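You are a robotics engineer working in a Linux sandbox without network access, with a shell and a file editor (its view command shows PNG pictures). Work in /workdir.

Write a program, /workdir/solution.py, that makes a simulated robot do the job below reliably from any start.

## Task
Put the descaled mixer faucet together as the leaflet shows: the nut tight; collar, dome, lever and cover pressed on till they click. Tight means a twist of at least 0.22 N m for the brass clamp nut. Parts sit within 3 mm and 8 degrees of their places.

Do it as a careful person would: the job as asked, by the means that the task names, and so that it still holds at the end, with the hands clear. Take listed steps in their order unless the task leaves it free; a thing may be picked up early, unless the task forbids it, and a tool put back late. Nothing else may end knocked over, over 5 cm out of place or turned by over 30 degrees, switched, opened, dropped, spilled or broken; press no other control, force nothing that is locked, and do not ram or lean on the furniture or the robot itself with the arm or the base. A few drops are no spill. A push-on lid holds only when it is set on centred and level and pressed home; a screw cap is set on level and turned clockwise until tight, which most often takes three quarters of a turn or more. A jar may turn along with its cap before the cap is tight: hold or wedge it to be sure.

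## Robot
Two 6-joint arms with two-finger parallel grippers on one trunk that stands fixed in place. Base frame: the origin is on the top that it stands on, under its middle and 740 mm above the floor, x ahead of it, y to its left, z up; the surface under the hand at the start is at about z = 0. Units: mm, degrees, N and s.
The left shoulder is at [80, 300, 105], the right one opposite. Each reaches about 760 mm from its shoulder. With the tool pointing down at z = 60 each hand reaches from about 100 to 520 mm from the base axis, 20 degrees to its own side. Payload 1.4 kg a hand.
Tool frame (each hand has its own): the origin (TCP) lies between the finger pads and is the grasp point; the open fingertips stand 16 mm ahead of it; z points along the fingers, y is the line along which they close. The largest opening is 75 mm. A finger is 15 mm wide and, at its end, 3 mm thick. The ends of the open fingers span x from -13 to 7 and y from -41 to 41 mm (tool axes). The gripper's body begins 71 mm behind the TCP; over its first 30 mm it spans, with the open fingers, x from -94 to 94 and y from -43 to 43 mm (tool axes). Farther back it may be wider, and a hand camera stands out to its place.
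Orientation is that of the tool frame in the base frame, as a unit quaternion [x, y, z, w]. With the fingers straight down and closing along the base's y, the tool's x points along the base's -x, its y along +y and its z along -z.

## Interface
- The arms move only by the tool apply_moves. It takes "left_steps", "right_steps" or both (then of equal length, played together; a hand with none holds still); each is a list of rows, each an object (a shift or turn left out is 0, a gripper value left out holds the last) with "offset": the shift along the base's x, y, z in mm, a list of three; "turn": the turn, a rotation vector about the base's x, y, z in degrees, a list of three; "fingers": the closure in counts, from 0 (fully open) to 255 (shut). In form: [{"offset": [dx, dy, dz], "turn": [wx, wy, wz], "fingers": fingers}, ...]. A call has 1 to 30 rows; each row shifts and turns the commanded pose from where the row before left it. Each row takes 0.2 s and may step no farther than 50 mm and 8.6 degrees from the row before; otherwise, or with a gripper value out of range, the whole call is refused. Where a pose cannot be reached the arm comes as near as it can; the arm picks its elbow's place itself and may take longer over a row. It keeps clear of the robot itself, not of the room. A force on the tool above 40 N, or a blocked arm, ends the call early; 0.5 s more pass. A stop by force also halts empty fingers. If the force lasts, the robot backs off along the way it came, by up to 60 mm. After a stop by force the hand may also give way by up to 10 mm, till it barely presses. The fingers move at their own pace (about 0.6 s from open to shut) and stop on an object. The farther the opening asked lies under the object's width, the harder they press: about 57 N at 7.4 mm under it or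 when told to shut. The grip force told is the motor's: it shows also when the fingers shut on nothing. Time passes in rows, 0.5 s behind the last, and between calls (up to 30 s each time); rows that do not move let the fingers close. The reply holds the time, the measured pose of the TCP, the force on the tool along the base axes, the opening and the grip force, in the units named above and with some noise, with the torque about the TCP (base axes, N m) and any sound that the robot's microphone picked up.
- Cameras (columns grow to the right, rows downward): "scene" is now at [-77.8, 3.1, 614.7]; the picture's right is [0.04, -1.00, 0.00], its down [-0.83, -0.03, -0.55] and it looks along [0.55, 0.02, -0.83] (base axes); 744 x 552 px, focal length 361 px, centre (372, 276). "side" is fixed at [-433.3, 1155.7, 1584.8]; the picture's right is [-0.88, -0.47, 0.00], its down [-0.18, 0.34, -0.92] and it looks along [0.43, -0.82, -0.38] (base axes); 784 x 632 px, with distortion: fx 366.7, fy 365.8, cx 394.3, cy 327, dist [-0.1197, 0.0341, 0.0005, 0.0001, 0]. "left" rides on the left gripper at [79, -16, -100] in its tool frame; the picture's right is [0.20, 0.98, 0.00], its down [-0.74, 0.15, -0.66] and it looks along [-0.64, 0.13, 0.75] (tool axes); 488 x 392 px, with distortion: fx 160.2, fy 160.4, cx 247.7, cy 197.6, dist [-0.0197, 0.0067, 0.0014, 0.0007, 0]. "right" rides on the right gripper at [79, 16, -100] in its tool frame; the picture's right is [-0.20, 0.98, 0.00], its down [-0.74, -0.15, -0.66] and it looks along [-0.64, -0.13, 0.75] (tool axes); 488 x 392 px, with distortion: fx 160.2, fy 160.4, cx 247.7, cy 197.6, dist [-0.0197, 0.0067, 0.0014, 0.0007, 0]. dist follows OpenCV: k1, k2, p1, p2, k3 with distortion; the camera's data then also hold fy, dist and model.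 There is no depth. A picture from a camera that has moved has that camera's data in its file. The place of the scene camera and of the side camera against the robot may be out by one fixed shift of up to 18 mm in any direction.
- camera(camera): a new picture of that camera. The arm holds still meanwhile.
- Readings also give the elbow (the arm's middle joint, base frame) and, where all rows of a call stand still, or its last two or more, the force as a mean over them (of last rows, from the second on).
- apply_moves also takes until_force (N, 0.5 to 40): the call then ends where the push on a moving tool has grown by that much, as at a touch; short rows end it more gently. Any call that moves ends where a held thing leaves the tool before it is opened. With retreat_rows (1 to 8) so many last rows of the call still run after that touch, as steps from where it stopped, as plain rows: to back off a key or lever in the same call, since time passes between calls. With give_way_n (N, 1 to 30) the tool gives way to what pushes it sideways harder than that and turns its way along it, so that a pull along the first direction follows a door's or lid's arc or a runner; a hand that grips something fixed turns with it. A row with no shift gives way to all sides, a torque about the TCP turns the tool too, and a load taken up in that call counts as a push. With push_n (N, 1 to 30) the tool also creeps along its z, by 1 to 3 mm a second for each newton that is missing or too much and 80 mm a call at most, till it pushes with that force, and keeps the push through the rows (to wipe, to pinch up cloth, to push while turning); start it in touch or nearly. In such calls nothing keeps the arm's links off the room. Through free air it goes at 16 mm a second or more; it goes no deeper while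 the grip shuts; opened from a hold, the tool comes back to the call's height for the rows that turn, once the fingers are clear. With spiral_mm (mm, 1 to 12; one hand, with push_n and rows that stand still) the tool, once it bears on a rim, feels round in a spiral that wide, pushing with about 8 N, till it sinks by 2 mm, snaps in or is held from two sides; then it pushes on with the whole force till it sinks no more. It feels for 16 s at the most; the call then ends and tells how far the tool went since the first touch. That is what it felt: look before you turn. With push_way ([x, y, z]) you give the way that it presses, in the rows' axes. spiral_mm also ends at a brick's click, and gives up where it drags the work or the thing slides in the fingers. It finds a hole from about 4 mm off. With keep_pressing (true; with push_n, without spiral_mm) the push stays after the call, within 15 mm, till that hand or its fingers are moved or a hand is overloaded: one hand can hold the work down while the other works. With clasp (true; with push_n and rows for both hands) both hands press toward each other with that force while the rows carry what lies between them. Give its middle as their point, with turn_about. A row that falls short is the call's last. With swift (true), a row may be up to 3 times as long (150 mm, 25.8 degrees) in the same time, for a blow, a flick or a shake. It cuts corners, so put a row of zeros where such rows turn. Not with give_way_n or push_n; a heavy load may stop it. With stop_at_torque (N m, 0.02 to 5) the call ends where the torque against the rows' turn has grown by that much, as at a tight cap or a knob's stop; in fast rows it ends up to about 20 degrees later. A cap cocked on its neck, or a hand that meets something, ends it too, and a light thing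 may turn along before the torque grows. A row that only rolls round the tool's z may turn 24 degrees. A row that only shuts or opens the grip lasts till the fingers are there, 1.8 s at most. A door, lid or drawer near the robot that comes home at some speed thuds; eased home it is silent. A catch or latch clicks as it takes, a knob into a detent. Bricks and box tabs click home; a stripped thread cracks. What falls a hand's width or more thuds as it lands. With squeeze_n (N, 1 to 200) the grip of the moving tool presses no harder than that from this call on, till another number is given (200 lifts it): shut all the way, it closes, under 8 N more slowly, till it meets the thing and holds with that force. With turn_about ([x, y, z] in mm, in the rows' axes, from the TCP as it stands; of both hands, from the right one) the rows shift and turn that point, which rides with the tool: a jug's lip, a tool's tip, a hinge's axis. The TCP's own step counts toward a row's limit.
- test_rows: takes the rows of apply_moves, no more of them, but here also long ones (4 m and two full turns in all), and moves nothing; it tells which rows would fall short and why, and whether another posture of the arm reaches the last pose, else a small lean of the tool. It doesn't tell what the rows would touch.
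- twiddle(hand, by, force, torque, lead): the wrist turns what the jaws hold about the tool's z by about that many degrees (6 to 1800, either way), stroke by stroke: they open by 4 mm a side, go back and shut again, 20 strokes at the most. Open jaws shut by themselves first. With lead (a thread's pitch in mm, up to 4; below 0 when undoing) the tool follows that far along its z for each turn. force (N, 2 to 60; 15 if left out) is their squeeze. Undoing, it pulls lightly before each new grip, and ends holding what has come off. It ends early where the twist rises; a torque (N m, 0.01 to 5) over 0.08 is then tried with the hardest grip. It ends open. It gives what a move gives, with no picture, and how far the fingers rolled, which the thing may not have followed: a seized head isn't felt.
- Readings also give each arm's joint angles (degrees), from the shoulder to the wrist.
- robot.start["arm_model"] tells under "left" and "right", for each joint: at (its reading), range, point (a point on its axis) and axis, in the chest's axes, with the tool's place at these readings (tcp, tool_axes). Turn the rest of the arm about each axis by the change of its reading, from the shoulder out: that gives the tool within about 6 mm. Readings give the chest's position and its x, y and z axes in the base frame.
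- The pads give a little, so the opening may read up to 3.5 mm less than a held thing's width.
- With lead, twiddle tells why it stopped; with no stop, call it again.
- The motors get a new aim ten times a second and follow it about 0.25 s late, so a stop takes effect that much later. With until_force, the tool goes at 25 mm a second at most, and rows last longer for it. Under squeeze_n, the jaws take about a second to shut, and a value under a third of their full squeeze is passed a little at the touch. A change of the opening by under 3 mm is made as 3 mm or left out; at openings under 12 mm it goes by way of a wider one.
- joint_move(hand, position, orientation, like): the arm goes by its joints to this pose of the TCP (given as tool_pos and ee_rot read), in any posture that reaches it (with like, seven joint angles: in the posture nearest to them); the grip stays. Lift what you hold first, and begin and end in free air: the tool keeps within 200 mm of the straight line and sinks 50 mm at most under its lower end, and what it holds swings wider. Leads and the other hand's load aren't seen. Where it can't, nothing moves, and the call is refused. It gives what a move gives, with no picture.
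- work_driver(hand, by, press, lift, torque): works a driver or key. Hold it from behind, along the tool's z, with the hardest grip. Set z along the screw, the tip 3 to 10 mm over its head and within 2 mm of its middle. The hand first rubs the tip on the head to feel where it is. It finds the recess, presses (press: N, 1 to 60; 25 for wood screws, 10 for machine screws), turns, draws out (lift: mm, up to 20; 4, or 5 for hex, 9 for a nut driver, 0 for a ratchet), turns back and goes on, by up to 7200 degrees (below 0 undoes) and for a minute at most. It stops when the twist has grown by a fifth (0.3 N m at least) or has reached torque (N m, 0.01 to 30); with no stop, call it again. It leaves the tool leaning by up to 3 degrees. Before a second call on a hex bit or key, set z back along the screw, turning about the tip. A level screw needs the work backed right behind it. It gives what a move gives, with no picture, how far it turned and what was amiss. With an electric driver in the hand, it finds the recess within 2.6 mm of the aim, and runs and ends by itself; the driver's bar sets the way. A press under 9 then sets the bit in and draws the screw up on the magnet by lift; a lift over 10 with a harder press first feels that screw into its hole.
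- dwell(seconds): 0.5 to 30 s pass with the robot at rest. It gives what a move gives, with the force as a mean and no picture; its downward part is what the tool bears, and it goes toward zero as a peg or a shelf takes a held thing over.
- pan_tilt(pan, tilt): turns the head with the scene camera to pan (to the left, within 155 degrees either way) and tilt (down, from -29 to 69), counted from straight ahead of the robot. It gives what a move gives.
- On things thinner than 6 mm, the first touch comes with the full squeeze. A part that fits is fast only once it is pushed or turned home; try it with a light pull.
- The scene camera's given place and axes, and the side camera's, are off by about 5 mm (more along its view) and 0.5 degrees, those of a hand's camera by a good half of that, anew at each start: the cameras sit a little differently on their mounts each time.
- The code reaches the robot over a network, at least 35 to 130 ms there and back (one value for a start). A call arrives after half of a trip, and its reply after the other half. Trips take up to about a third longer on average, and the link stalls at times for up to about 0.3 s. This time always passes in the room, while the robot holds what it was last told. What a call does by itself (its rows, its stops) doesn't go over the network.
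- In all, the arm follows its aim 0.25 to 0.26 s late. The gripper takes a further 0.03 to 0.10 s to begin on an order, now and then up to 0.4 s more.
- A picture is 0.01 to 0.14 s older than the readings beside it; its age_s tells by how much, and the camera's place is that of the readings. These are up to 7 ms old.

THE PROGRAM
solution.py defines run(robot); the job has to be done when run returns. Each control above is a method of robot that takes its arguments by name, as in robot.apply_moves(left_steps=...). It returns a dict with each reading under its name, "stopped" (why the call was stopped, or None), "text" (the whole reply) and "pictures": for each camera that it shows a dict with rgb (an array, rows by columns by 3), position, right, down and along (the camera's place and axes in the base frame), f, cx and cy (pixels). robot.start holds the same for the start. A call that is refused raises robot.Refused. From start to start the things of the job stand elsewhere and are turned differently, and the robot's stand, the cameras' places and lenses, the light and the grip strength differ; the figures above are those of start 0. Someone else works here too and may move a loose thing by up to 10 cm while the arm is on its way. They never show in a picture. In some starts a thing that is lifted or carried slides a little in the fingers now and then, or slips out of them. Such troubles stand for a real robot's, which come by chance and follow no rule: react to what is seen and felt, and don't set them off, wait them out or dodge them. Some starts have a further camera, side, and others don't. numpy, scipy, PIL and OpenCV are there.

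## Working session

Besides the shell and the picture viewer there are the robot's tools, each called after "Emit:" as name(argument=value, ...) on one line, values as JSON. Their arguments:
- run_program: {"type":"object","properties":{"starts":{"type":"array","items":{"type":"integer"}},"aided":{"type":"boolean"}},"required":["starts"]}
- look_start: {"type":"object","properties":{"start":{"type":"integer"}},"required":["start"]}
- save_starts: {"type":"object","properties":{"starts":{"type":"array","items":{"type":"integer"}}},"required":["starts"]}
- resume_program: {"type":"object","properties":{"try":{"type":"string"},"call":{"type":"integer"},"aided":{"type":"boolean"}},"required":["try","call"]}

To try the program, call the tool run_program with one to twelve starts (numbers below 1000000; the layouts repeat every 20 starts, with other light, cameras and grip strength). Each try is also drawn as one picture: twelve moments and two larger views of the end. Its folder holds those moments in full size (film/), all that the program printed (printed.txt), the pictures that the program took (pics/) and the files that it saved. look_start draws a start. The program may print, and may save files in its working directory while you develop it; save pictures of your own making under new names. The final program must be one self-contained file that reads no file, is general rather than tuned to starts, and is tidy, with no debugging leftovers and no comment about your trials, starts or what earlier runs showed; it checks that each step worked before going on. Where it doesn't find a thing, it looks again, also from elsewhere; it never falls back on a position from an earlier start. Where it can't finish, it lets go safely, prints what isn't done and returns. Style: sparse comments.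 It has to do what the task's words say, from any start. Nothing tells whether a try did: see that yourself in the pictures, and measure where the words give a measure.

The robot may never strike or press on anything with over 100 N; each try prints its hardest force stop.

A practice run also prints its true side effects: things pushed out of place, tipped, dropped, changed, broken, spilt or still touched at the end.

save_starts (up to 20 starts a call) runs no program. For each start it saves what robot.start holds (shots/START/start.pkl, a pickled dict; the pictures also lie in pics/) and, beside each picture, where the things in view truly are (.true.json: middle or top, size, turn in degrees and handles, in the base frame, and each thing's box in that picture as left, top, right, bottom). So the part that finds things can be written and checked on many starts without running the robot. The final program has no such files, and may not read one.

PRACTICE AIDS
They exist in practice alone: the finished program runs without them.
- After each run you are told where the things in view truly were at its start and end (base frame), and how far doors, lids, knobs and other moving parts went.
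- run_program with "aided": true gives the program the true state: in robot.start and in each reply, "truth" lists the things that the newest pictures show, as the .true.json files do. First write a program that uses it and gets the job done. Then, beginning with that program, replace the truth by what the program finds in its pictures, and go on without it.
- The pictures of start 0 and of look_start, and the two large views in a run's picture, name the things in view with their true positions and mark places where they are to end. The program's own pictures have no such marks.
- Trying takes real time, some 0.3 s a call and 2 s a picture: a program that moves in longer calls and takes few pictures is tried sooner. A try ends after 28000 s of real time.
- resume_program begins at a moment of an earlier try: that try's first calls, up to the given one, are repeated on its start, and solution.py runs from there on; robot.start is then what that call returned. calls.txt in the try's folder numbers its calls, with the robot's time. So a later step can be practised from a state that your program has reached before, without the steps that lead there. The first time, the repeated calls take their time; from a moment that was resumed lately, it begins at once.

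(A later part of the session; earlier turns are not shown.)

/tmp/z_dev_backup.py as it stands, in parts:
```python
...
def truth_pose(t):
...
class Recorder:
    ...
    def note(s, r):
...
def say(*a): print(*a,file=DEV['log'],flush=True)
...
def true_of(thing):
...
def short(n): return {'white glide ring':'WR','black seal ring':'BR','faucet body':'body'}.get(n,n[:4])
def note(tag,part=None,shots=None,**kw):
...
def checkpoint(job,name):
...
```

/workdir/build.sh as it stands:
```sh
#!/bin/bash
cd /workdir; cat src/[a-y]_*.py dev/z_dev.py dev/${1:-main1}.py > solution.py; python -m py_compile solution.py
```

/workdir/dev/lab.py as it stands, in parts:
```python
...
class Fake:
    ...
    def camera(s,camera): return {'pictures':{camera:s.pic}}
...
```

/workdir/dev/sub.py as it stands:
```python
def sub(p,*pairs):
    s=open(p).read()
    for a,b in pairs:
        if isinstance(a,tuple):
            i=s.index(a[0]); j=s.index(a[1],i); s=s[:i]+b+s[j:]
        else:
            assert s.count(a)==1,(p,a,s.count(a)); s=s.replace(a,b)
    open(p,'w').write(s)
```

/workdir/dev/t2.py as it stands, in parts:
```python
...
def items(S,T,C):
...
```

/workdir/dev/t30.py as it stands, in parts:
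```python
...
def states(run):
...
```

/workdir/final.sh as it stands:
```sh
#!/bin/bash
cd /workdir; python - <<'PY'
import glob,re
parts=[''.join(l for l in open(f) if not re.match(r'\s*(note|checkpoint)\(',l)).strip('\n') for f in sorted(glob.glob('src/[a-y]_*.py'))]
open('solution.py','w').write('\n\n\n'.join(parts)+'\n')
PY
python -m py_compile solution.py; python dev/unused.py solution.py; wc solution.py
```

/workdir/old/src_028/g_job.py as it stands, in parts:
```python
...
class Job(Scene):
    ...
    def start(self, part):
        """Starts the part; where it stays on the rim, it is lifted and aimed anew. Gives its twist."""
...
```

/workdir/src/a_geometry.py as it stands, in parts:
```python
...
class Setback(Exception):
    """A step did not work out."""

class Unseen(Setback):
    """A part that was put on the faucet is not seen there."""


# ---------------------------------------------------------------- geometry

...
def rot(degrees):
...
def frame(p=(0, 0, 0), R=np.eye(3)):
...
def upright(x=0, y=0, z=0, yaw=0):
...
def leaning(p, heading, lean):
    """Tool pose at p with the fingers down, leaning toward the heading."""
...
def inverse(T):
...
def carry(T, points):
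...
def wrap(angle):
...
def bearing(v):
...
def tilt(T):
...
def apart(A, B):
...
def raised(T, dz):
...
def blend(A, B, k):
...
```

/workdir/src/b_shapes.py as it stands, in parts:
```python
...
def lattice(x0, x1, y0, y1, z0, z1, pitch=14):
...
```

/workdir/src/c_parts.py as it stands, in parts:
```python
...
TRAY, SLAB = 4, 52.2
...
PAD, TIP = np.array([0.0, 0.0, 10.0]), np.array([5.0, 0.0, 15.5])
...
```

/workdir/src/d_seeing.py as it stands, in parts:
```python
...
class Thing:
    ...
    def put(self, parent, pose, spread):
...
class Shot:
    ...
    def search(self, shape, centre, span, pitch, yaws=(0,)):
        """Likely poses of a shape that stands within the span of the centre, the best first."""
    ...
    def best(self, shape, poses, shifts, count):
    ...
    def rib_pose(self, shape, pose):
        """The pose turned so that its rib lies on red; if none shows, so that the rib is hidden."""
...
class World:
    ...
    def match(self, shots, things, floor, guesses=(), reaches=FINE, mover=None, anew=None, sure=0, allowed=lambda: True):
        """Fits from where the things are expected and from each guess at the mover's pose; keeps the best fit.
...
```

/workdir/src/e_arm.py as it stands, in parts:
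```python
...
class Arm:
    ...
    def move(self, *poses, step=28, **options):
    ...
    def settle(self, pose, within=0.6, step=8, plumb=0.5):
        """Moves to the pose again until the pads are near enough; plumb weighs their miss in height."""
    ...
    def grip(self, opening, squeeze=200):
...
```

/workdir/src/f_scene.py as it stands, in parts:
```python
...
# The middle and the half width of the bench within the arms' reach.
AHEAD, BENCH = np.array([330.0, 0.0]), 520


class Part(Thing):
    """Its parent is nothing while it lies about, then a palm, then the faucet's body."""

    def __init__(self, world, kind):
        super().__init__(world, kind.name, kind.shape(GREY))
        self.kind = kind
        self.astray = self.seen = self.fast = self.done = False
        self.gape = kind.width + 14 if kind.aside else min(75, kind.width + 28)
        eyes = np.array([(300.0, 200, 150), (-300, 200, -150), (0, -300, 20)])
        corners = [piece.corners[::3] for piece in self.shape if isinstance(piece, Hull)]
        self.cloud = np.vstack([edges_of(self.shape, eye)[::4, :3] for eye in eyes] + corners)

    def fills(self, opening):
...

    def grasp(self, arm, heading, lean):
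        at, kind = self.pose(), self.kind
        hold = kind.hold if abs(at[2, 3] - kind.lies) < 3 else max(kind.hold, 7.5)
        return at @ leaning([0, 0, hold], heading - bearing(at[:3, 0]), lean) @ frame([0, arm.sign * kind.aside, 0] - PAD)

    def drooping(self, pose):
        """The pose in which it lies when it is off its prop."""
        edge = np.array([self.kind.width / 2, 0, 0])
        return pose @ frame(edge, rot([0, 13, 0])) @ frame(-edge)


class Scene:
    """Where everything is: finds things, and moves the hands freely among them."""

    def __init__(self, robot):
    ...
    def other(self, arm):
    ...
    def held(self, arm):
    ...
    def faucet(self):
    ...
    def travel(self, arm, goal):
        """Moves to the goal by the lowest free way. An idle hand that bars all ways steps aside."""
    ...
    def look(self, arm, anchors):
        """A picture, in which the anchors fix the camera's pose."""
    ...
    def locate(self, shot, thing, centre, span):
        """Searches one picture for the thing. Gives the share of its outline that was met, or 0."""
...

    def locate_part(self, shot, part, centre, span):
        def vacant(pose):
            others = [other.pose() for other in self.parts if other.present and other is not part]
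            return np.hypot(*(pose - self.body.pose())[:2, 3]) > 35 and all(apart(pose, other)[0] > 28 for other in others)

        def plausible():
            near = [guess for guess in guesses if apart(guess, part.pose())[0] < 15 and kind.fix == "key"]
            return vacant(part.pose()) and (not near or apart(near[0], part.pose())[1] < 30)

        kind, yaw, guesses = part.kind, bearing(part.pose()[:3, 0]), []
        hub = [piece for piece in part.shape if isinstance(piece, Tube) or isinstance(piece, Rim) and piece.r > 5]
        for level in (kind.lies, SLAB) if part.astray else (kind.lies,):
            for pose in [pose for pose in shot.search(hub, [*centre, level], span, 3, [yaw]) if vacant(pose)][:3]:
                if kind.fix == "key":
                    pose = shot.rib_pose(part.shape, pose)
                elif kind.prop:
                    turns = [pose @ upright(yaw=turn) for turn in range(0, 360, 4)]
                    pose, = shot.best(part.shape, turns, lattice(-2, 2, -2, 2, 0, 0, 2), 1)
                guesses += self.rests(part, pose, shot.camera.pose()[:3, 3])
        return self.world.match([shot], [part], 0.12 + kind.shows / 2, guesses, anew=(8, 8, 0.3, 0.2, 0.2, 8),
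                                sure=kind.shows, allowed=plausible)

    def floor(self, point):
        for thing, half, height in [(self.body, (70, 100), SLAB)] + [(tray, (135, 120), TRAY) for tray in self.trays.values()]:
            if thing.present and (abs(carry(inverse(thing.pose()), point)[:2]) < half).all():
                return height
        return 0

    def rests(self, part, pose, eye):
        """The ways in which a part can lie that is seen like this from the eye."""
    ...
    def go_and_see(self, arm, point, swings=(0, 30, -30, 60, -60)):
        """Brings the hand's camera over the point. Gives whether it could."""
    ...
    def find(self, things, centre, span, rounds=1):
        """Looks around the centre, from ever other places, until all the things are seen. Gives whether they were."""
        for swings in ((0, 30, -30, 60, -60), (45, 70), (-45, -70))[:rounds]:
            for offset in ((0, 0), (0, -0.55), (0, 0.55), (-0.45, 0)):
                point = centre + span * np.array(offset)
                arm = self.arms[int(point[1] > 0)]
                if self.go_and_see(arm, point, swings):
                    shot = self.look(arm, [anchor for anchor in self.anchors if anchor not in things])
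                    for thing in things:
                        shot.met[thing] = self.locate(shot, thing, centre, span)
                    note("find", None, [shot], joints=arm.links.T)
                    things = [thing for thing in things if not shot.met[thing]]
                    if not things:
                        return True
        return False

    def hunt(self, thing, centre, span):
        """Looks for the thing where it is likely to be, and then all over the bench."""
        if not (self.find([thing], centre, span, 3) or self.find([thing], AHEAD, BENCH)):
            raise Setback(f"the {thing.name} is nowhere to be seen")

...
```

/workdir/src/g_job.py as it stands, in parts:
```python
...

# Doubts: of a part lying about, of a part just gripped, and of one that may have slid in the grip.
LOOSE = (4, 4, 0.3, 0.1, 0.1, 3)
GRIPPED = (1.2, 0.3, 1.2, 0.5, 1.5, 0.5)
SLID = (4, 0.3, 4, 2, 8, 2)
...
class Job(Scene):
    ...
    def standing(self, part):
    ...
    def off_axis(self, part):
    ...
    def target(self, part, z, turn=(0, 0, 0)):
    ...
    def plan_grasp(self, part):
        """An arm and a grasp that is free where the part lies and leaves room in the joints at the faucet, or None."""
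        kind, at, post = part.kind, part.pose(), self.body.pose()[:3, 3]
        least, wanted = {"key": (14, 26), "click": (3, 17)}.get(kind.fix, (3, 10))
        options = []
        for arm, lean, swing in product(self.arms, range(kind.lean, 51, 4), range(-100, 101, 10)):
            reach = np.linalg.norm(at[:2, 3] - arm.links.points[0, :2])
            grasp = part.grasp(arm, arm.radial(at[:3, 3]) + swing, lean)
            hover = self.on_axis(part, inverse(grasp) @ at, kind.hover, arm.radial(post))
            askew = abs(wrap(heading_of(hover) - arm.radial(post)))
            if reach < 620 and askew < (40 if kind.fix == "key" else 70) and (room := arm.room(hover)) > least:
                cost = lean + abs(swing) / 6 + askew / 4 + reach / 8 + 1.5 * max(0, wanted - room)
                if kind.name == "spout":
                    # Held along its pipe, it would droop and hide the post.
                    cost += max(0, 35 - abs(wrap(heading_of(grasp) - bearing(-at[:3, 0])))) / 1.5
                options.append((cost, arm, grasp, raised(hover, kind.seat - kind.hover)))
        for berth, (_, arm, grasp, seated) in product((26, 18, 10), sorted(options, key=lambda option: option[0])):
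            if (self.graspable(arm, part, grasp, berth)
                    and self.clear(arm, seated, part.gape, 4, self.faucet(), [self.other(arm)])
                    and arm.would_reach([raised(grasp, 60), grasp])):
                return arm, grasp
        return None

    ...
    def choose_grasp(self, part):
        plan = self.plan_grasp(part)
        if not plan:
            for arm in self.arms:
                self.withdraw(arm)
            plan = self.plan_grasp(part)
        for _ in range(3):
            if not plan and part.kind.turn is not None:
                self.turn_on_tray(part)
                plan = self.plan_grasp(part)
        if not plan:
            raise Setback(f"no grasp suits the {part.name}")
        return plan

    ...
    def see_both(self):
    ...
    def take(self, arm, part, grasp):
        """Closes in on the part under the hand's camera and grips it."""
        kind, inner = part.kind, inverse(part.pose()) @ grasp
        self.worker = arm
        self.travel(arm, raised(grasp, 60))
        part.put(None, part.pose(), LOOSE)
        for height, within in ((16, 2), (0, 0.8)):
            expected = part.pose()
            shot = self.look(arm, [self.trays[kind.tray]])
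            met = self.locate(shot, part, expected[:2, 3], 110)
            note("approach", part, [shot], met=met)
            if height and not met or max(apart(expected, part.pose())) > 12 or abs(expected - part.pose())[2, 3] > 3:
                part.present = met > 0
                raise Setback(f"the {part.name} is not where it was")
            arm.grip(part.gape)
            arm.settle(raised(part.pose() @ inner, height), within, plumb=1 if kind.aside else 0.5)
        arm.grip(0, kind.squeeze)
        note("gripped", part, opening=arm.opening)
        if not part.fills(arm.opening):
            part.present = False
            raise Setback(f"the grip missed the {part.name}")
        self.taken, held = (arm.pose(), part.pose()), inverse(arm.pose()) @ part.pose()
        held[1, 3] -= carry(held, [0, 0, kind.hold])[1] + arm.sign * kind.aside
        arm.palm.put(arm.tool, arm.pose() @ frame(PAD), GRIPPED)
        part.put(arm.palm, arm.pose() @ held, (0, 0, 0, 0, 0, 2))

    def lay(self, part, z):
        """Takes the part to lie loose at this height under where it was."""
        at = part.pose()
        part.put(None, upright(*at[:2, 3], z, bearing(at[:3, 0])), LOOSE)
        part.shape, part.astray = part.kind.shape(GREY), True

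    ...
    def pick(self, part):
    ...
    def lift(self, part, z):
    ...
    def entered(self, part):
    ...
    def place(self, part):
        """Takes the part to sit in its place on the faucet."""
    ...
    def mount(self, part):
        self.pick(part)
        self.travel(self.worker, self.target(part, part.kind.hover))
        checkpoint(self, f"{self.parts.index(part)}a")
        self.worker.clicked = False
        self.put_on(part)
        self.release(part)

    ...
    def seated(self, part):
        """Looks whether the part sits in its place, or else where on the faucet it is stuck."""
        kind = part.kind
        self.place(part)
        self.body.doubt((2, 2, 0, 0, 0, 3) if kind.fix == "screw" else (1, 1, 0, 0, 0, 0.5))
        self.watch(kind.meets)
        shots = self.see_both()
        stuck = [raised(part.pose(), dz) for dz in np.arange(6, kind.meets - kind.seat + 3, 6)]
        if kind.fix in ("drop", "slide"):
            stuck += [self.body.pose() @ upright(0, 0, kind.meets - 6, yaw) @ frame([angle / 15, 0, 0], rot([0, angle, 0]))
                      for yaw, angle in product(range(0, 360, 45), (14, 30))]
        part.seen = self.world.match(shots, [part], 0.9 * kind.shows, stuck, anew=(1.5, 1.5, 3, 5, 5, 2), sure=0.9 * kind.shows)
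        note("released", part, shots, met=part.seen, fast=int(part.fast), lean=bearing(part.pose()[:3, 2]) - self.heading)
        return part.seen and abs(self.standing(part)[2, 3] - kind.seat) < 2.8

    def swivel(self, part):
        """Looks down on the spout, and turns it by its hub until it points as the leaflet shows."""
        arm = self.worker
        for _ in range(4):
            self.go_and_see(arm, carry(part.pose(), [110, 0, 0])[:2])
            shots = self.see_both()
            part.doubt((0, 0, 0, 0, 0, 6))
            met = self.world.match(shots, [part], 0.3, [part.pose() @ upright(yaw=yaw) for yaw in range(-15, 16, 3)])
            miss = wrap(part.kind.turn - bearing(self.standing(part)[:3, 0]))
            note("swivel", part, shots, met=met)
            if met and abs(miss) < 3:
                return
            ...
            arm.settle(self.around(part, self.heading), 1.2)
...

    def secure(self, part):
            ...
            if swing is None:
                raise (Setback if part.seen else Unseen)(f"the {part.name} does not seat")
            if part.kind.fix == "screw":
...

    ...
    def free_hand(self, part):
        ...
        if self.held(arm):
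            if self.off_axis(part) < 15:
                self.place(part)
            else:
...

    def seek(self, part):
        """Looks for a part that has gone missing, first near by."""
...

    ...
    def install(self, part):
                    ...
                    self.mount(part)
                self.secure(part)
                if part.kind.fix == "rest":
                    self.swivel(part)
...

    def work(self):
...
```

```bash
cd /workdir && export OMP_NUM_THREADS=1 && python - <<'E'
import sys; sys.path.insert(0,'dev')
from sub import sub
sub('src/f_scene.py',
(("    def locate_part(self","    def floor(self"),'''    def locate_part(self, shot, part, centre, span):
        def vacant(pose):
            others = [other.pose() for other in self.parts if other.present and other is not part]
            return np.hypot(*(pose - self.body.pose())[:2, 3]) > 35 and all(apart(pose, other)[0] > 28 for other in others)

        def plausible():
            near = [guess for guess in guesses if apart(guess, part.pose())[0] < 15 and kind.fix == "key"]
            return vacant(part.pose()) and (not near or apart(near[0], part.pose())[1] < 30)

        kind, yaw, guesses, askew = part.kind, bearing(part.pose()[:3, 0]), [], []
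        hub = [piece for piece in part.shape if isinstance(piece, Tube) or isinstance(piece, Rim) and piece.r > 5]
        for level in (kind.lies, SLAB) if part.astray else (kind.lies,):
            for pose in [pose for pose in shot.search(hub, [*centre, level], span, 3, [yaw]) if vacant(pose)][:3]:
                if kind.fix == "key":
                    pose = shot.rib_pose(part.shape, pose)
                elif kind.prop:
                    turns = [pose @ upright(yaw=turn) for turn in range(0, 360, 4)]
                    pose, = shot.best(part.shape, turns, lattice(-2, 2, -2, 2, 0, 0, 2), 1)
                guesses += self.rests(part, pose, shot.camera.pose()[:3, 3])
                askew += part.askew(pose, self.floor(pose[:3, 3])) if part.astray else []
        met = self.world.match([shot], [part], 0.12 + kind.shows / 2, guesses, anew=(8, 8, 0.3, 0.2, 0.2, 8),
                               sure=kind.shows, allowed=plausible)
        if askew:
            better, askew = max(met, kind.shows) + 0.08, shot.best(part.shape, askew, lattice(-12, 12, -12, 12, 0, 0, 2), 5)
            met = self.world.match([shot], [part], better, askew, anew=ASKEW, sure=better, allowed=plausible) or met
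        return met

'''),
('''AHEAD, BENCH = np.array([330.0, 0.0]), 520
''','''AHEAD, BENCH = np.array([330.0, 0.0]), 520
# Doubts of a part that lies flat, and of one that lies partly on something.
LOOSE = (4, 4, 0.3, 0.1, 0.1, 3)
ASKEW = (4, 4, 1.5, 4, 4, 3)
'''),
('''    def drooping(self, pose):''','''    def askew(self, pose, floor):
        """Poses near this one in which it has one edge on the floor and the other on something."""
        slopes = [angle * rot([0, 0, way])[0] for angle, way in product((11, 22), range(0, 360, 45))]
        lifts = self.kind.width / 2 * np.radians(np.linalg.norm(slopes, axis=1))
        return [frame([*pose[:2, 3], floor + lift], rot(slope) @ pose[:3, :3]) for slope, lift in zip(slopes, lifts)]

    def drooping(self, pose):'''))
sub('src/g_job.py',('''# Doubts: of a part lying about, of a part just gripped, and of one that may have slid in the grip.
LOOSE = (4, 4, 0.3, 0.1, 0.1, 3)
''','''# Doubts of a part just gripped, and of one that may have slid in the grip.
'''))
E
(python dev/t30.py 033_start300 033_start301 033_start302 > /tmp/o1.txt &  python dev/t30.py 033_start303 033_start305 033_start306 > /tmp/o2.txt; wait); cat /tmp/o1.txt /tmp/o2.txt | sort -k3,3 -s | sed 's/ true//; s/met //'
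```

```text
300 57 BR 0.91 1s z14 t26 | z8.5 t25 dxy[5.5 1. ]
300 61 BR 0.86 1s z14 t26 | z8.2 t25 dxy[3.5 2.2]
301 56 BR 0.89 1s z15 t0 | z14.5 t0 dxy[ 0.6 -0.3]
301 60 BR 0.80 1s z15 t0 | z6.5 t0 dxy[4.2 3.9]
302 61 BR 0.89 1s z11 t20 | z3.9 t18 dxy[-1.3  4.4]
302 65 BR 0.85 1s z11 t20 | z4.3 t19 dxy[-0.7  4. ]
303 54 BR 0.89 1s z15 t0 | z14.5 t0 dxy[-3.  -1.1]
303 55 BR 0.89 1s z15 t0 | z14.5 t0 dxy[-3.  -1.1]
305 58 BR 0.93 1s z14 t25 | z8.2 t23 dxy[10.6 -2.8]
305 62 BR 0.88 1s z14 t25 | z7.9 t23 dxy[7.1 0.7]
306 56 BR 0.93 1s z15 t0 | z14.5 t0 dxy[0.7 2.1]
306 60 BR 0.75 1s z15 t0 | z14.5 t0 dxy[0.9 1.4]
300 115 WR 0.90 1s z15 t19 | z15.8 t20 dxy[-2.8 -2.7]
300 119 WR 0.90 1s z15 t19 | z15.5 t20 dxy[-1.9 -3.8]
301 110 WR 0.89 1s z15 t0 | z14.5 t0 dxy[0.5 1. ]
301 114 WR 0.89 1s z15 t0 | z14.5 t0 dxy[0.5 0.8]
302 122 WR 0.89 1s z13 t15 | z12.0 t14 dxy[-0.3 -1.2]
302 126 WR 0.89 1s z13 t15 | z11.6 t15 dxy[-0.2  1.3]
303 106 WR 0.87 1s z11 t18 | z12.4 t19 dxy[-3.6  1.5]
303 110 WR 0.85 1s z11 t18 | z12.4 t18 dxy[-3.1 -0.3]
305 109 WR 0.89 1s z15 t0 | z14.5 t0 dxy[ 4.3 -4.4]
305 113 WR 0.90 1s z15 t0 | z14.5 t0 dxy[ 4.3 -5.5]
306 117 WR 0.87 1s z15 t0 | z14.5 t0 dxy[2.8 0.5]
306 118 WR 0.87 1s z15 t0 | z14.5 t0 dxy[2.6 0.6]
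300 193 cart 0.69 1s z41 t0 | z29.1 t0 dxy[1.7 0.1]
300 194 cart 0.71 1s z41 t0 | z29.1 t0 dxy[1.4 0.2]
303 175 cart 0.67 1s z41 t0 | z29.1 t0 dxy[ 3. -4.]
303 176 cart 0.66 1s z41 t0 | z29.1 t0 dxy[ 2.5 -3.6]
306 200 cart 0.54 1s z41 t0 | z29.1 t0 dxy[ 3.  -2.9]
306 201 cart 0.54 1s z41 t0 | z29.1 t0 dxy[ 2.8 -3.1]
300 146 coll 0.59 1s z15 t20 | z16.2 t21 dxy[ 1.6 -2.4]
300 150 coll 0.71 1s z15 t20 | z10.6 t20 dxy[3.6 2.5]
302 152 coll 0.63 1s z10 t0 | z10.0 t0 dxy[-1.  -1.8]
302 153 coll 0.64 1s z10 t0 | z10.0 t0 dxy[-1.1 -2.3]
303 133 coll 0.66 1s z10 t0 | z10.0 t0 dxy[-0.7 -2.9]
303 134 coll 0.66 1s z10 t0 | z10.0 t0 dxy[-0.7 -2.8]
305 139 coll 0.66 1s z10 t0 | z10.0 t0 dxy[3.4 2.6]
305 140 coll 0.67 1s z10 t0 | z10.0 t0 dxy[3.4 2.7]
306 141 coll 0.66 1s z10 t0 | z10.0 t0 dxy[-0.9 -2.9]
306 142 coll 0.65 1s z10 t0 | z10.0 t0 dxy[-1.  -2.8]
300 310 cove 0.91 1s z6 t0 | z4.9 t0 dxy[0.6 1.8]
300 311 cove 0.91 1s z6 t0 | z4.9 t0 dxy[0.4 1.9]
301 235 cove 0.88 0s z13 t24 | z12.6 t23 dxy[ 1.  -0.9]
301 239 cove 0.86 0s z13 t24 | z8.9 t0 dxy[2.7 1.3]
302 246 cove 0.88 1s z10 t0 | z8.9 t0 dxy[ 5.1 -1.7]
302 250 cove 0.85 1s z10 t0 | z8.9 t0 dxy[ 4.8 -0.4]
305 316 cove 0.89 1s z10 t0 | z8.9 t0 dxy[-2.1  5.4]
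305 317 cove 0.91 1s z10 t0 | z8.9 t0 dxy[-2.2  5.4]
306 315 cove 0.90 0s z10 t0 | z8.9 t0 dxy[ 2.3 -0.8]
306 316 cove 0.90 0s z10 t0 | z8.9 t0 dxy[ 2.2 -1. ]
300 254 dome 0.51 1s z21 t0 | z21.0 t0 dxy[-21.1  -0.2]
300 258 dome 0.43 1s z21 t0 | z21.0 t0 dxy[1.2 1.5]
301 181 dome 0.54 1s z21 t0 | z21.0 t0 dxy[1.1 0.1]
301 185 dome 0.48 1s z21 t0 | z21.0 t0 dxy[1.7 1.2]
303 224 dome 0.39 1s z23 t13 | z69.2 t0 dxy[  11.1 -117.2]
303 228 dome 0.47 1s z23 t13 | z22.0 t10 dxy[5.6 2.6]
305 221 dome 0.55 1s z21 t0 | z21.0 t0 dxy[-33.6  -2. ]
305 222 dome 0.56 1s z21 t0 | z21.0 t0 dxy[-33.6  -2. ]
306 251 dome 0.58 1s z21 t0 | z21.0 t0 dxy[1.5 2.8]
306 255 dome 0.49 1s z21 t0 | z21.0 t0 dxy[0.9 3.8]
300 280 leve 0.51 2s z20 t0 | z17.1 t0
300 284 leve 0.58 2s z20 t0 | z17.1 t0
301 207 leve 0.58 2s z20 t0 | z17.1 t0
301 211 leve 0.57 2s z20 t0 | z17.0 t0
303 253 leve 0.67 2s z20 t0 | z17.1 t0
303 257 leve 0.64 2s z20 t0 | z17.1 t0
305 254 leve 0.00 2s z16 t0
305 255 leve 0.52 2s z16 t0 | z13.0 t0
306 283 leve 0.53 2s z20 t0 | z17.1 t0
306 284 leve 0.53 2s z20 t0 | z17.1 t0
300 223 nut 0.80 1s z18 t0 | z18.0 t0 dxy[-0.8  2.4]
300 227 nut 0.75 1s z18 t0 | z18.0 t0 dxy[0.  2.3]
301 154 nut 0.76 1s z18 t0 | z18.0 t0 dxy[0.  0.6]
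301 155 nut 0.76 1s z18 t0 | z18.0 t0 dxy[0.  0.6]
302 192 nut 0.71 1s z18 t0 | z18.0 t0 dxy[ 2.6 -2.4]
302 193 nut 0.70 1s z18 t0 | z18.0 t0 dxy[ 2.6 -2.4]
303 198 nut 0.75 1s z18 t0 | z18.0 t0 dxy[ 3.6 -1. ]
303 199 nut 0.75 1s z18 t0 | z18.0 t0 dxy[ 3.6 -1. ]
306 228 nut 0.69 1s z18 t0 | z18.0 t0 dxy[ 2.1 -1.5]
306 229 nut 0.70 1s z18 t0 | z18.0 t0 dxy[ 2.1 -1.4]
300 84 spou 0.54 3s z39 t0 | z23.9 t0
300 88 spou 0.57 3s z39 t0 | z23.8 t0
301 84 spou 0.56 2s z39 t0 | z23.9 t0
301 88 spou 0.59 2s z39 t0 | z23.8 t0
302 92 spou 0.00 2s z24 t90
302 96 spou 0.00 3s z24 t90
303 79 spou 0.63 3s z39 t0 | z23.8 t0
303 83 spou 0.62 2s z39 t0 | z23.9 t0
305 84 spou 0.62 3s z24 t171 | z28.5 t9
305 85 spou 0.63 3s z24 t171 | z27.9 t9
306 87 spou 0.53 2s z39 t0 | z23.8 t0
306 91 spou 0.54 2s z39 t0 | z23.8 t0
```

```bash
cd /workdir && export OMP_NUM_THREADS=1 && python - <<'E'
import sys; sys.path.insert(0,'dev')
from sub import sub
sub('src/a_geometry.py',('''class Unseen(Setback):
    """A part that was put on the faucet is not seen there."""


''',''))
sub('src/f_scene.py',
('''        self.kind = kind
        self.astray''','''        self.kind, self.misses = kind, []
        self.astray'''),
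(("    def grasp(self, arm","    def drooping(self"),'''    def grasp(self, arm, heading, lean):
        """The tool pose that grips it: short of the floor unless it lies on its rails, and deeper after misses."""
        at, kind = self.pose(), self.kind
        hold = kind.hold if abs(at[2, 3] - kind.lies) < 3 and tilt(at) < 3 else max(kind.hold, 7.5)
        hold -= min(len(self.misses), 3)
        return at @ leaning([0, 0, hold], heading - bearing(at[:3, 0]), lean) @ frame([0, arm.sign * kind.aside, 0] - PAD)

    def askew(self, pose, floor):
        """The pose at various slopes, with the lowest edge on the floor."""
        slopes = [(0, 0), *product((11, 22), range(0, 360, 45))]
        turns = [rot(angle * rot([0, 0, way])[0]) @ pose[:3, :3] for angle, way in slopes]
        return [frame([*pose[:2, 3], floor - (self.cloud @ turn[2]).min()], turn) for turn in turns]

'''),
('''                    things = [thing for thing in things if not shot.met[thing]]
''','''                    things = [thing for thing in things if not (shot.met[thing] and self.confirmed(thing))]
'''),
('''    def hunt(self, thing''','''    def confirmed(self, thing):
        """A part that is found astray has to show in the same place from another side."""
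        if thing in self.parts and thing.astray:
            at = thing.pose()
            arm = self.arms[int(at[1, 3] > 0)]
            for swings in ((40, 60, 20), (-40, -60, -20)):
                if self.go_and_see(arm, at[:2, 3], swings):
                    shot = self.look(arm, self.anchors)
                    met = self.locate(shot, thing, at[:2, 3], 30)
                    note("confirm", thing, [shot], met=met)
                    if met > 0.9 * thing.kind.shows and apart(at, thing.pose())[0] < 16:
                        return True
            thing.present = False
        return thing.present

    def hunt(self, thing'''))
sub('src/g_job.py',
('''                if kind.name == "spout":
''','''                # Where the part lies askew, the fingers keep high; a grasp that missed is not tried again soon.
                cost -= 3 * carry(grasp, PAD + np.outer((0.5, -0.5), [0, part.gape, 0]))[:, 2].min()
                cost += 20 * sum(apart(grasp, miss)[1] < 35 for miss in part.misses)
                if kind.name == "spout":
'''),
('''        part.put(None, part.pose(), LOOSE)
        for height''','''        part.put(None, part.pose(), ASKEW if tilt(part.pose()) > 3 else LOOSE)
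        for height'''),
('''            shot = self.look(arm, [self.trays[kind.tray]])''','''            shot = self.look(arm, self.anchors if part.astray else [self.trays[kind.tray]])'''),
(('''        arm.grip(0, kind.squeeze)
        note("gripped"''','''    def lay(self'''),'''        self.taken = self.close_on(part)

    def close_on(self, part):
        """Grips the part between the fingers. Gives the poses that tool and part had."""
        arm, kind, lay = self.worker, part.kind, part.pose()
        arm.grip(0, kind.squeeze)
        note("gripped", part, opening=arm.opening)
        if not part.fills(arm.opening):
            part.present, part.misses = False, part.misses + [arm.pose()]
            raise Setback(f"the grip missed the {part.name}")
        part.misses, held = [], inverse(arm.pose()) @ lay
        held[1, 3] -= carry(held, [0, 0, kind.hold])[1] + arm.sign * kind.aside
        arm.palm.put(arm.tool, arm.pose() @ frame(PAD), GRIPPED)
        part.put(arm.palm, arm.pose() @ held, (0, 0, 0, 0, 0, 2))
        return arm.pose(), lay

'''),
('''        self.pick(part)
        self.travel(self.worker, self.target(part, part.kind.hover))
        checkpoint(self, f"{self.parts.index(part)}a")
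        self.worker.clicked = False
''','''        for arm in self.arms:
            arm.clicked = False
        self.travel(self.worker, self.target(part, part.kind.hover))
        checkpoint(self, f"{self.parts.index(part)}a")
'''),
(('''        part.seen = self.world.match(shots, [part], 0.9''','''    def swivel('''),'''        for z in kind.meets + np.arange(-14, 5, 4) if part.astray else ():
            stuck += shots[0].best(part.shape, part.askew(part.pose(), z), lattice(-12, 12, -12, 12, 0, 0, 2), 2)
        met = self.world.match(shots, [part], 0.9 * kind.shows, stuck, anew=(1.5, 1.5, 3, 5, 5, 2), sure=0.9 * kind.shows)
        note("released", part, shots, met=met, fast=int(part.fast), lean=bearing(part.pose()[:3, 2]) - self.heading)
        height = self.standing(part)[2, 3] - kind.seat
        part.seen = met > 0 and height > -2.8
        return part.seen and height < 2.8

'''),
('''                raise (Setback if part.seen else Unseen)(f"the {part.name} does not seat")''','''                raise Setback(f"the {part.name} does not seat")'''),
('''            if self.off_axis(part) < 15:
                self.place(part)''','''            if self.off_axis(part) < 40:
                self.place(part)'''),
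(('''    def seek(self''','''                self.secure(part)
'''),'''    def take_off(self, part):
        """Grips a part that is stuck on top of the faucet, and lifts it off."""
        arm = self.worker
        self.travel(arm, raised(part.grasp(arm, self.heading, self.lean), 40))
        shots = self.see_both()
        self.world.match(shots, [part], 0.3)
        note("take off", part, shots)
        grasp = part.grasp(arm, self.heading, self.lean)
        arm.move(raised(grasp, 15), step=10)
        arm.settle(grasp, 1)
        self.close_on(part)
        self.lift(part, max(part.kind.hover, self.standing(part)[2, 3] + 8))

    def seek(self, part):
        """Looks for a part that has gone missing, first near by."""
        self.lay(part, part.kind.lies)
        last, part.present = part.pose()[:2, 3], False
        if not self.find([part], last, 150):
            self.hunt(part, last, 300)

    def recover(self, part):
        """Frees the hand and finds out where the part is. One that shows nowhere may still be on the faucet."""
        self.free_hand(part)
        part.astray = True
        if part.present and part.parent is self.body and not self.seated(part):
            part.present = part.seen
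            if part.seen and not self.entered(part) and part.kind.entry != "hook":
                self.take_off(part)
        if not part.present:
            try:
                self.seek(part)
            except Setback:
                self.place(part)

    def install(self, part):
        trouble = None
        for _ in range(14):
            try:
                if trouble or not part.present:
                    self.recover(part)
                if part.parent is None:
                    self.pick(part)
                if self.held(self.worker):
                    self.mount(part)
'''))
E
./final.sh; python dev/t30.py 033_start300 033_start302 033_start305 | grep -E "BR|coll|dome" | sed 's/ true//; s/met //'
```

```text
unused local edges {'eye'}
never read: []
undefined: set()
long lines: []
 1713 10037 83461 solution.py
300 57 BR 0.93 1s z14 t26 | z12.2 t25 dxy[3.7 0.7]
300 61 BR 0.87 1s z14 t26 | z11.3 t25 dxy[2.9 0.7]
300 146 coll 0.59 1s z15 t20 | z15.9 t21 dxy[ 1.7 -2.4]
300 150 coll 0.71 1s z15 t20 | z10.5 t20 dxy[3.6 2.5]
300 254 dome 0.51 1s z21 t0 | z21.0 t0 dxy[-21.1  -0.2]
300 258 dome 0.43 1s z21 t0 | z21.0 t0 dxy[1.2 1.5]
302 61 BR 0.90 1s z11 t20 | z7.3 t17 dxy[-2.7  4.3]
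302 65 BR 0.85 1s z11 t20 | z7.6 t19 dxy[-2.   1.9]
302 152 coll 0.63 1s z10 t0 | z10.0 t0 dxy[-1.  -1.8]
302 153 coll 0.64 1s z10 t0 | z10.0 t0 dxy[-1.1 -2.3]
305 58 BR 0.94 1s z14 t25 | z15.4 t24 dxy[ 7.7 -3.6]
305 62 BR 0.89 1s z14 t25 | z11.0 t22 dxy[ 7.  -0.5]
305 139 coll 0.66 1s z10 t0 | z10.0 t0 dxy[3.4 2.6]
305 140 coll 0.67 1s z10 t0 | z10.0 t0 dxy[3.4 2.7]
305 221 dome 0.55 1s z21 t0 | z21.0 t0 dxy[-33.6  -2. ]
305 222 dome 0.56 1s z21 t0 | z21.0 t0 dxy[-33.6  -2. ]
```

```bash
cd /workdir && export OMP_NUM_THREADS=1 && python - <<'E'
import sys; sys.path.insert(0,'dev')
from sub import sub
sub('src/f_scene.py',("self.astray = self.seen = self.fast = self.done = False","self.carried = self.astray = self.seen = self.fast = self.done = False"))
sub('src/g_job.py',('''        for arm in self.arms:
            arm.clicked = False
''','''        part.carried = True
        for arm in self.arms:
            arm.clicked = False
'''),('''            except Setback:
                self.place(part)
''','''            except Setback:
                if not part.carried:
                    raise
                self.place(part)
'''))
E
cat > /tmp/t.py <<'E'
import sys; sys.path.insert(0,'/workdir/dev')
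from t30 import *
for run,ns in (('033_start305',(140,221,222,254,316)),('033_start300',(227,254,258))):
  for n,job,shot,part,truth in states(run):
    if n in ns:
        print(n,[(k,(tr.pose()-truth_pose(true_of(tr)))[:2,3].round(),round(wrap(2*(bearing(tr.pose()[:3,0])-bearing(truth_pose(true_of(tr))[:3,0])))/2)) for k,tr in job.trays.items()],[t['centre'] for t in truth if 'dome' in t['name']], part.pose()[:2,3])
E
python /tmp/t.py; grep -n -A3 "dome" runs/033_start305/log.txt | cut -c1-200 | tail -22
```

```text
140 [('yellow', array([ -9., -11.]), -3), ('orange', array([ 16., -21.]), -3)] [[352.0, 258.0, 21.0]] [ 185.9 -164.1]
221 [('yellow', array([-10., -11.]), -3), ('orange', array([ 46., -12.]), -3)] [[350.0, 248.0, 21.0]] [368.  230.4]
222 [('yellow', array([-10., -11.]), -3), ('orange', array([ 47., -12.]), -3)] [[350.0, 248.0, 21.0]] [368.  230.4]
254 [('yellow', array([-12.,  -9.]), -4), ('orange', array([ 20., -10.]), -3)] [[350.0, 248.0, 21.0]] [295.7 188.6]
316 [('yellow', array([-13.,  -4.]), -5), ('orange', array([ 18., -11.]), -3)] [[350.0, 248.0, 21.0]] [197.2 237. ]
227 [('yellow', array([-10.,  -4.]), -1), ('orange', array([ -1., -16.]), -1)] [[451.0, 210.0, 21.0]] [ 275.7 -346.8]
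254 [('yellow', array([-10.,  -4.]), -1), ('orange', array([22., -5.]), -1)] [[450.0, 208.0, 21.0]] [450.6 201.4]
258 [('yellow', array([-10.,  -4.]), -2), ('orange', array([ 1., -6.]), -1)] [[450.0, 208.0, 21.0]] [450.6 201.4]
7:[32] find | body.75(5,-14,0,-4) oran.60(48,-12,0,-2) spou.58(21,-13,0,-3) dome.52(15,-14,0) leve.68(17,-8,0,-3) #7 joints=[ 2.5 -0.5 -0.2 -3.8  0.4  0.2]
8-[36] find | body.79(4,-15,0,-4) oran.66(48,-12,0,-3) cove.93(14,-4,0) #8 joints=[ 2.6 -0.4 -0.3 -3.9  0.3  0.1]
9-[37] plan BR at [ 273.3 -166.7   12. ] t0.0 y-180.0 arm=right heading=22.0 lean=26.0 post=46.9 room=25.9
10-[40] approach BR at [ 272.9 -166.6   12. ] t0.0 y-180.0 TRUE [ 279 -155   12] t0 y-180 | yell.62 #9 met=0.84
--
69:[202] plan dome at [366.8 243.3   4. ] t0.0 y-180.0 arm=left heading=-10.5 lean=34.0 post=-44.8 room=31.3
70:[205] approach dome at [367.4 243.5   4.1] t0.0 y180.0 TRUE [352 258   4] t0 y-180 | oran.61 #25 met=0.5
71:[208] approach dome at [367.4 243.5   4.1] t0.0 y-180.0 TRUE [352 258   4] t0 y-180 | #26 met=0.45
72:[211] gripped dome at [367.4 243.5   4.1] t0.0 y-180.0 opening=54.8
73:[213] lifted dome at [367.9 243.8  64. ] t1.1 y180.0 palm [0 0 0][0 1 0] TRUE [354 257  63] t0 y-180 | #27 met=0.71 opening=54.8
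74-    apply_moves stopped: None | heard: thud
75-CHECKPOINT d221 call 221 cpu 35
76-CHECKPOINT d222 call 222 cpu 35
77:DROP dome from [368. 231. 209.] moved [-18.  17.] z 21.0 tilt 0 call 222
78-[232] plan leve at [258.2 294.6   4. ] t0.0 y177.0 arm=left heading=-31.6 lean=26.0 post=-42.8 room=10.2
79-[235] approach leve at [260.9 293.6   3.8] t0.0 y177.5 TRUE [242 303   4] t0 y-180 | oran.51 #28 met=0.7
80-[238] approach leve at [260.9 293.6   3.7] t0.1 y177.6 TRUE [242 303   4] t0 y-180 | oran.70 #29 met=0.62
```

```bash
cd /workdir && cat > dev/main9.py <<'E'
def main(job):
    s=int(os.getcwd().split('start')[-1]); rng=np.random.default_rng(s); mount=job.mount; todo={}
    for k,part in enumerate(job.parts):
        if rng.random()<(0.17 if part.name in('spout','cartridge') else 0.5): todo[part]=rng.choice(['near','rim','way','early'],p=[.3,.3,.2,.2])
    say('TODO',[(short(p.name),m) for p,m in todo.items()])
    def slipping(part):
        mode=todo.pop(part,None)
        if mode is None: return mount(part)
        part.carried=True; arm=job.worker; start=arm.pose(); goal=job.target(part,part.kind.hover); arm.clicked=False
        if mode in('near','rim'):
            d=rng.uniform(4,25) if mode=='near' else rng.uniform(0,4)
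            job.travel(arm,frame(rot([0,0,rng.uniform(0,360)])@[d,0,rng.uniform(0,15) if mode=='near' else 0])@goal)
        else:
            k=rng.uniform(.2,.85) if mode=='way' else rng.uniform(0,.12); via=blend(start,goal,k)
            job.travel(arm,raised(via,(goal[2,3]+10 if mode=='way' else rng.uniform(start[2,3],goal[2,3]))-via[2,3]))
        note('INJECT '+mode,part); arm.grip(min(75,arm.opening+5))
        arm.opening=0.
        raise Setback('injected slip')
    job.mount=slipping; job.work()
E
./build.sh main9
```

```text
(no output)
```

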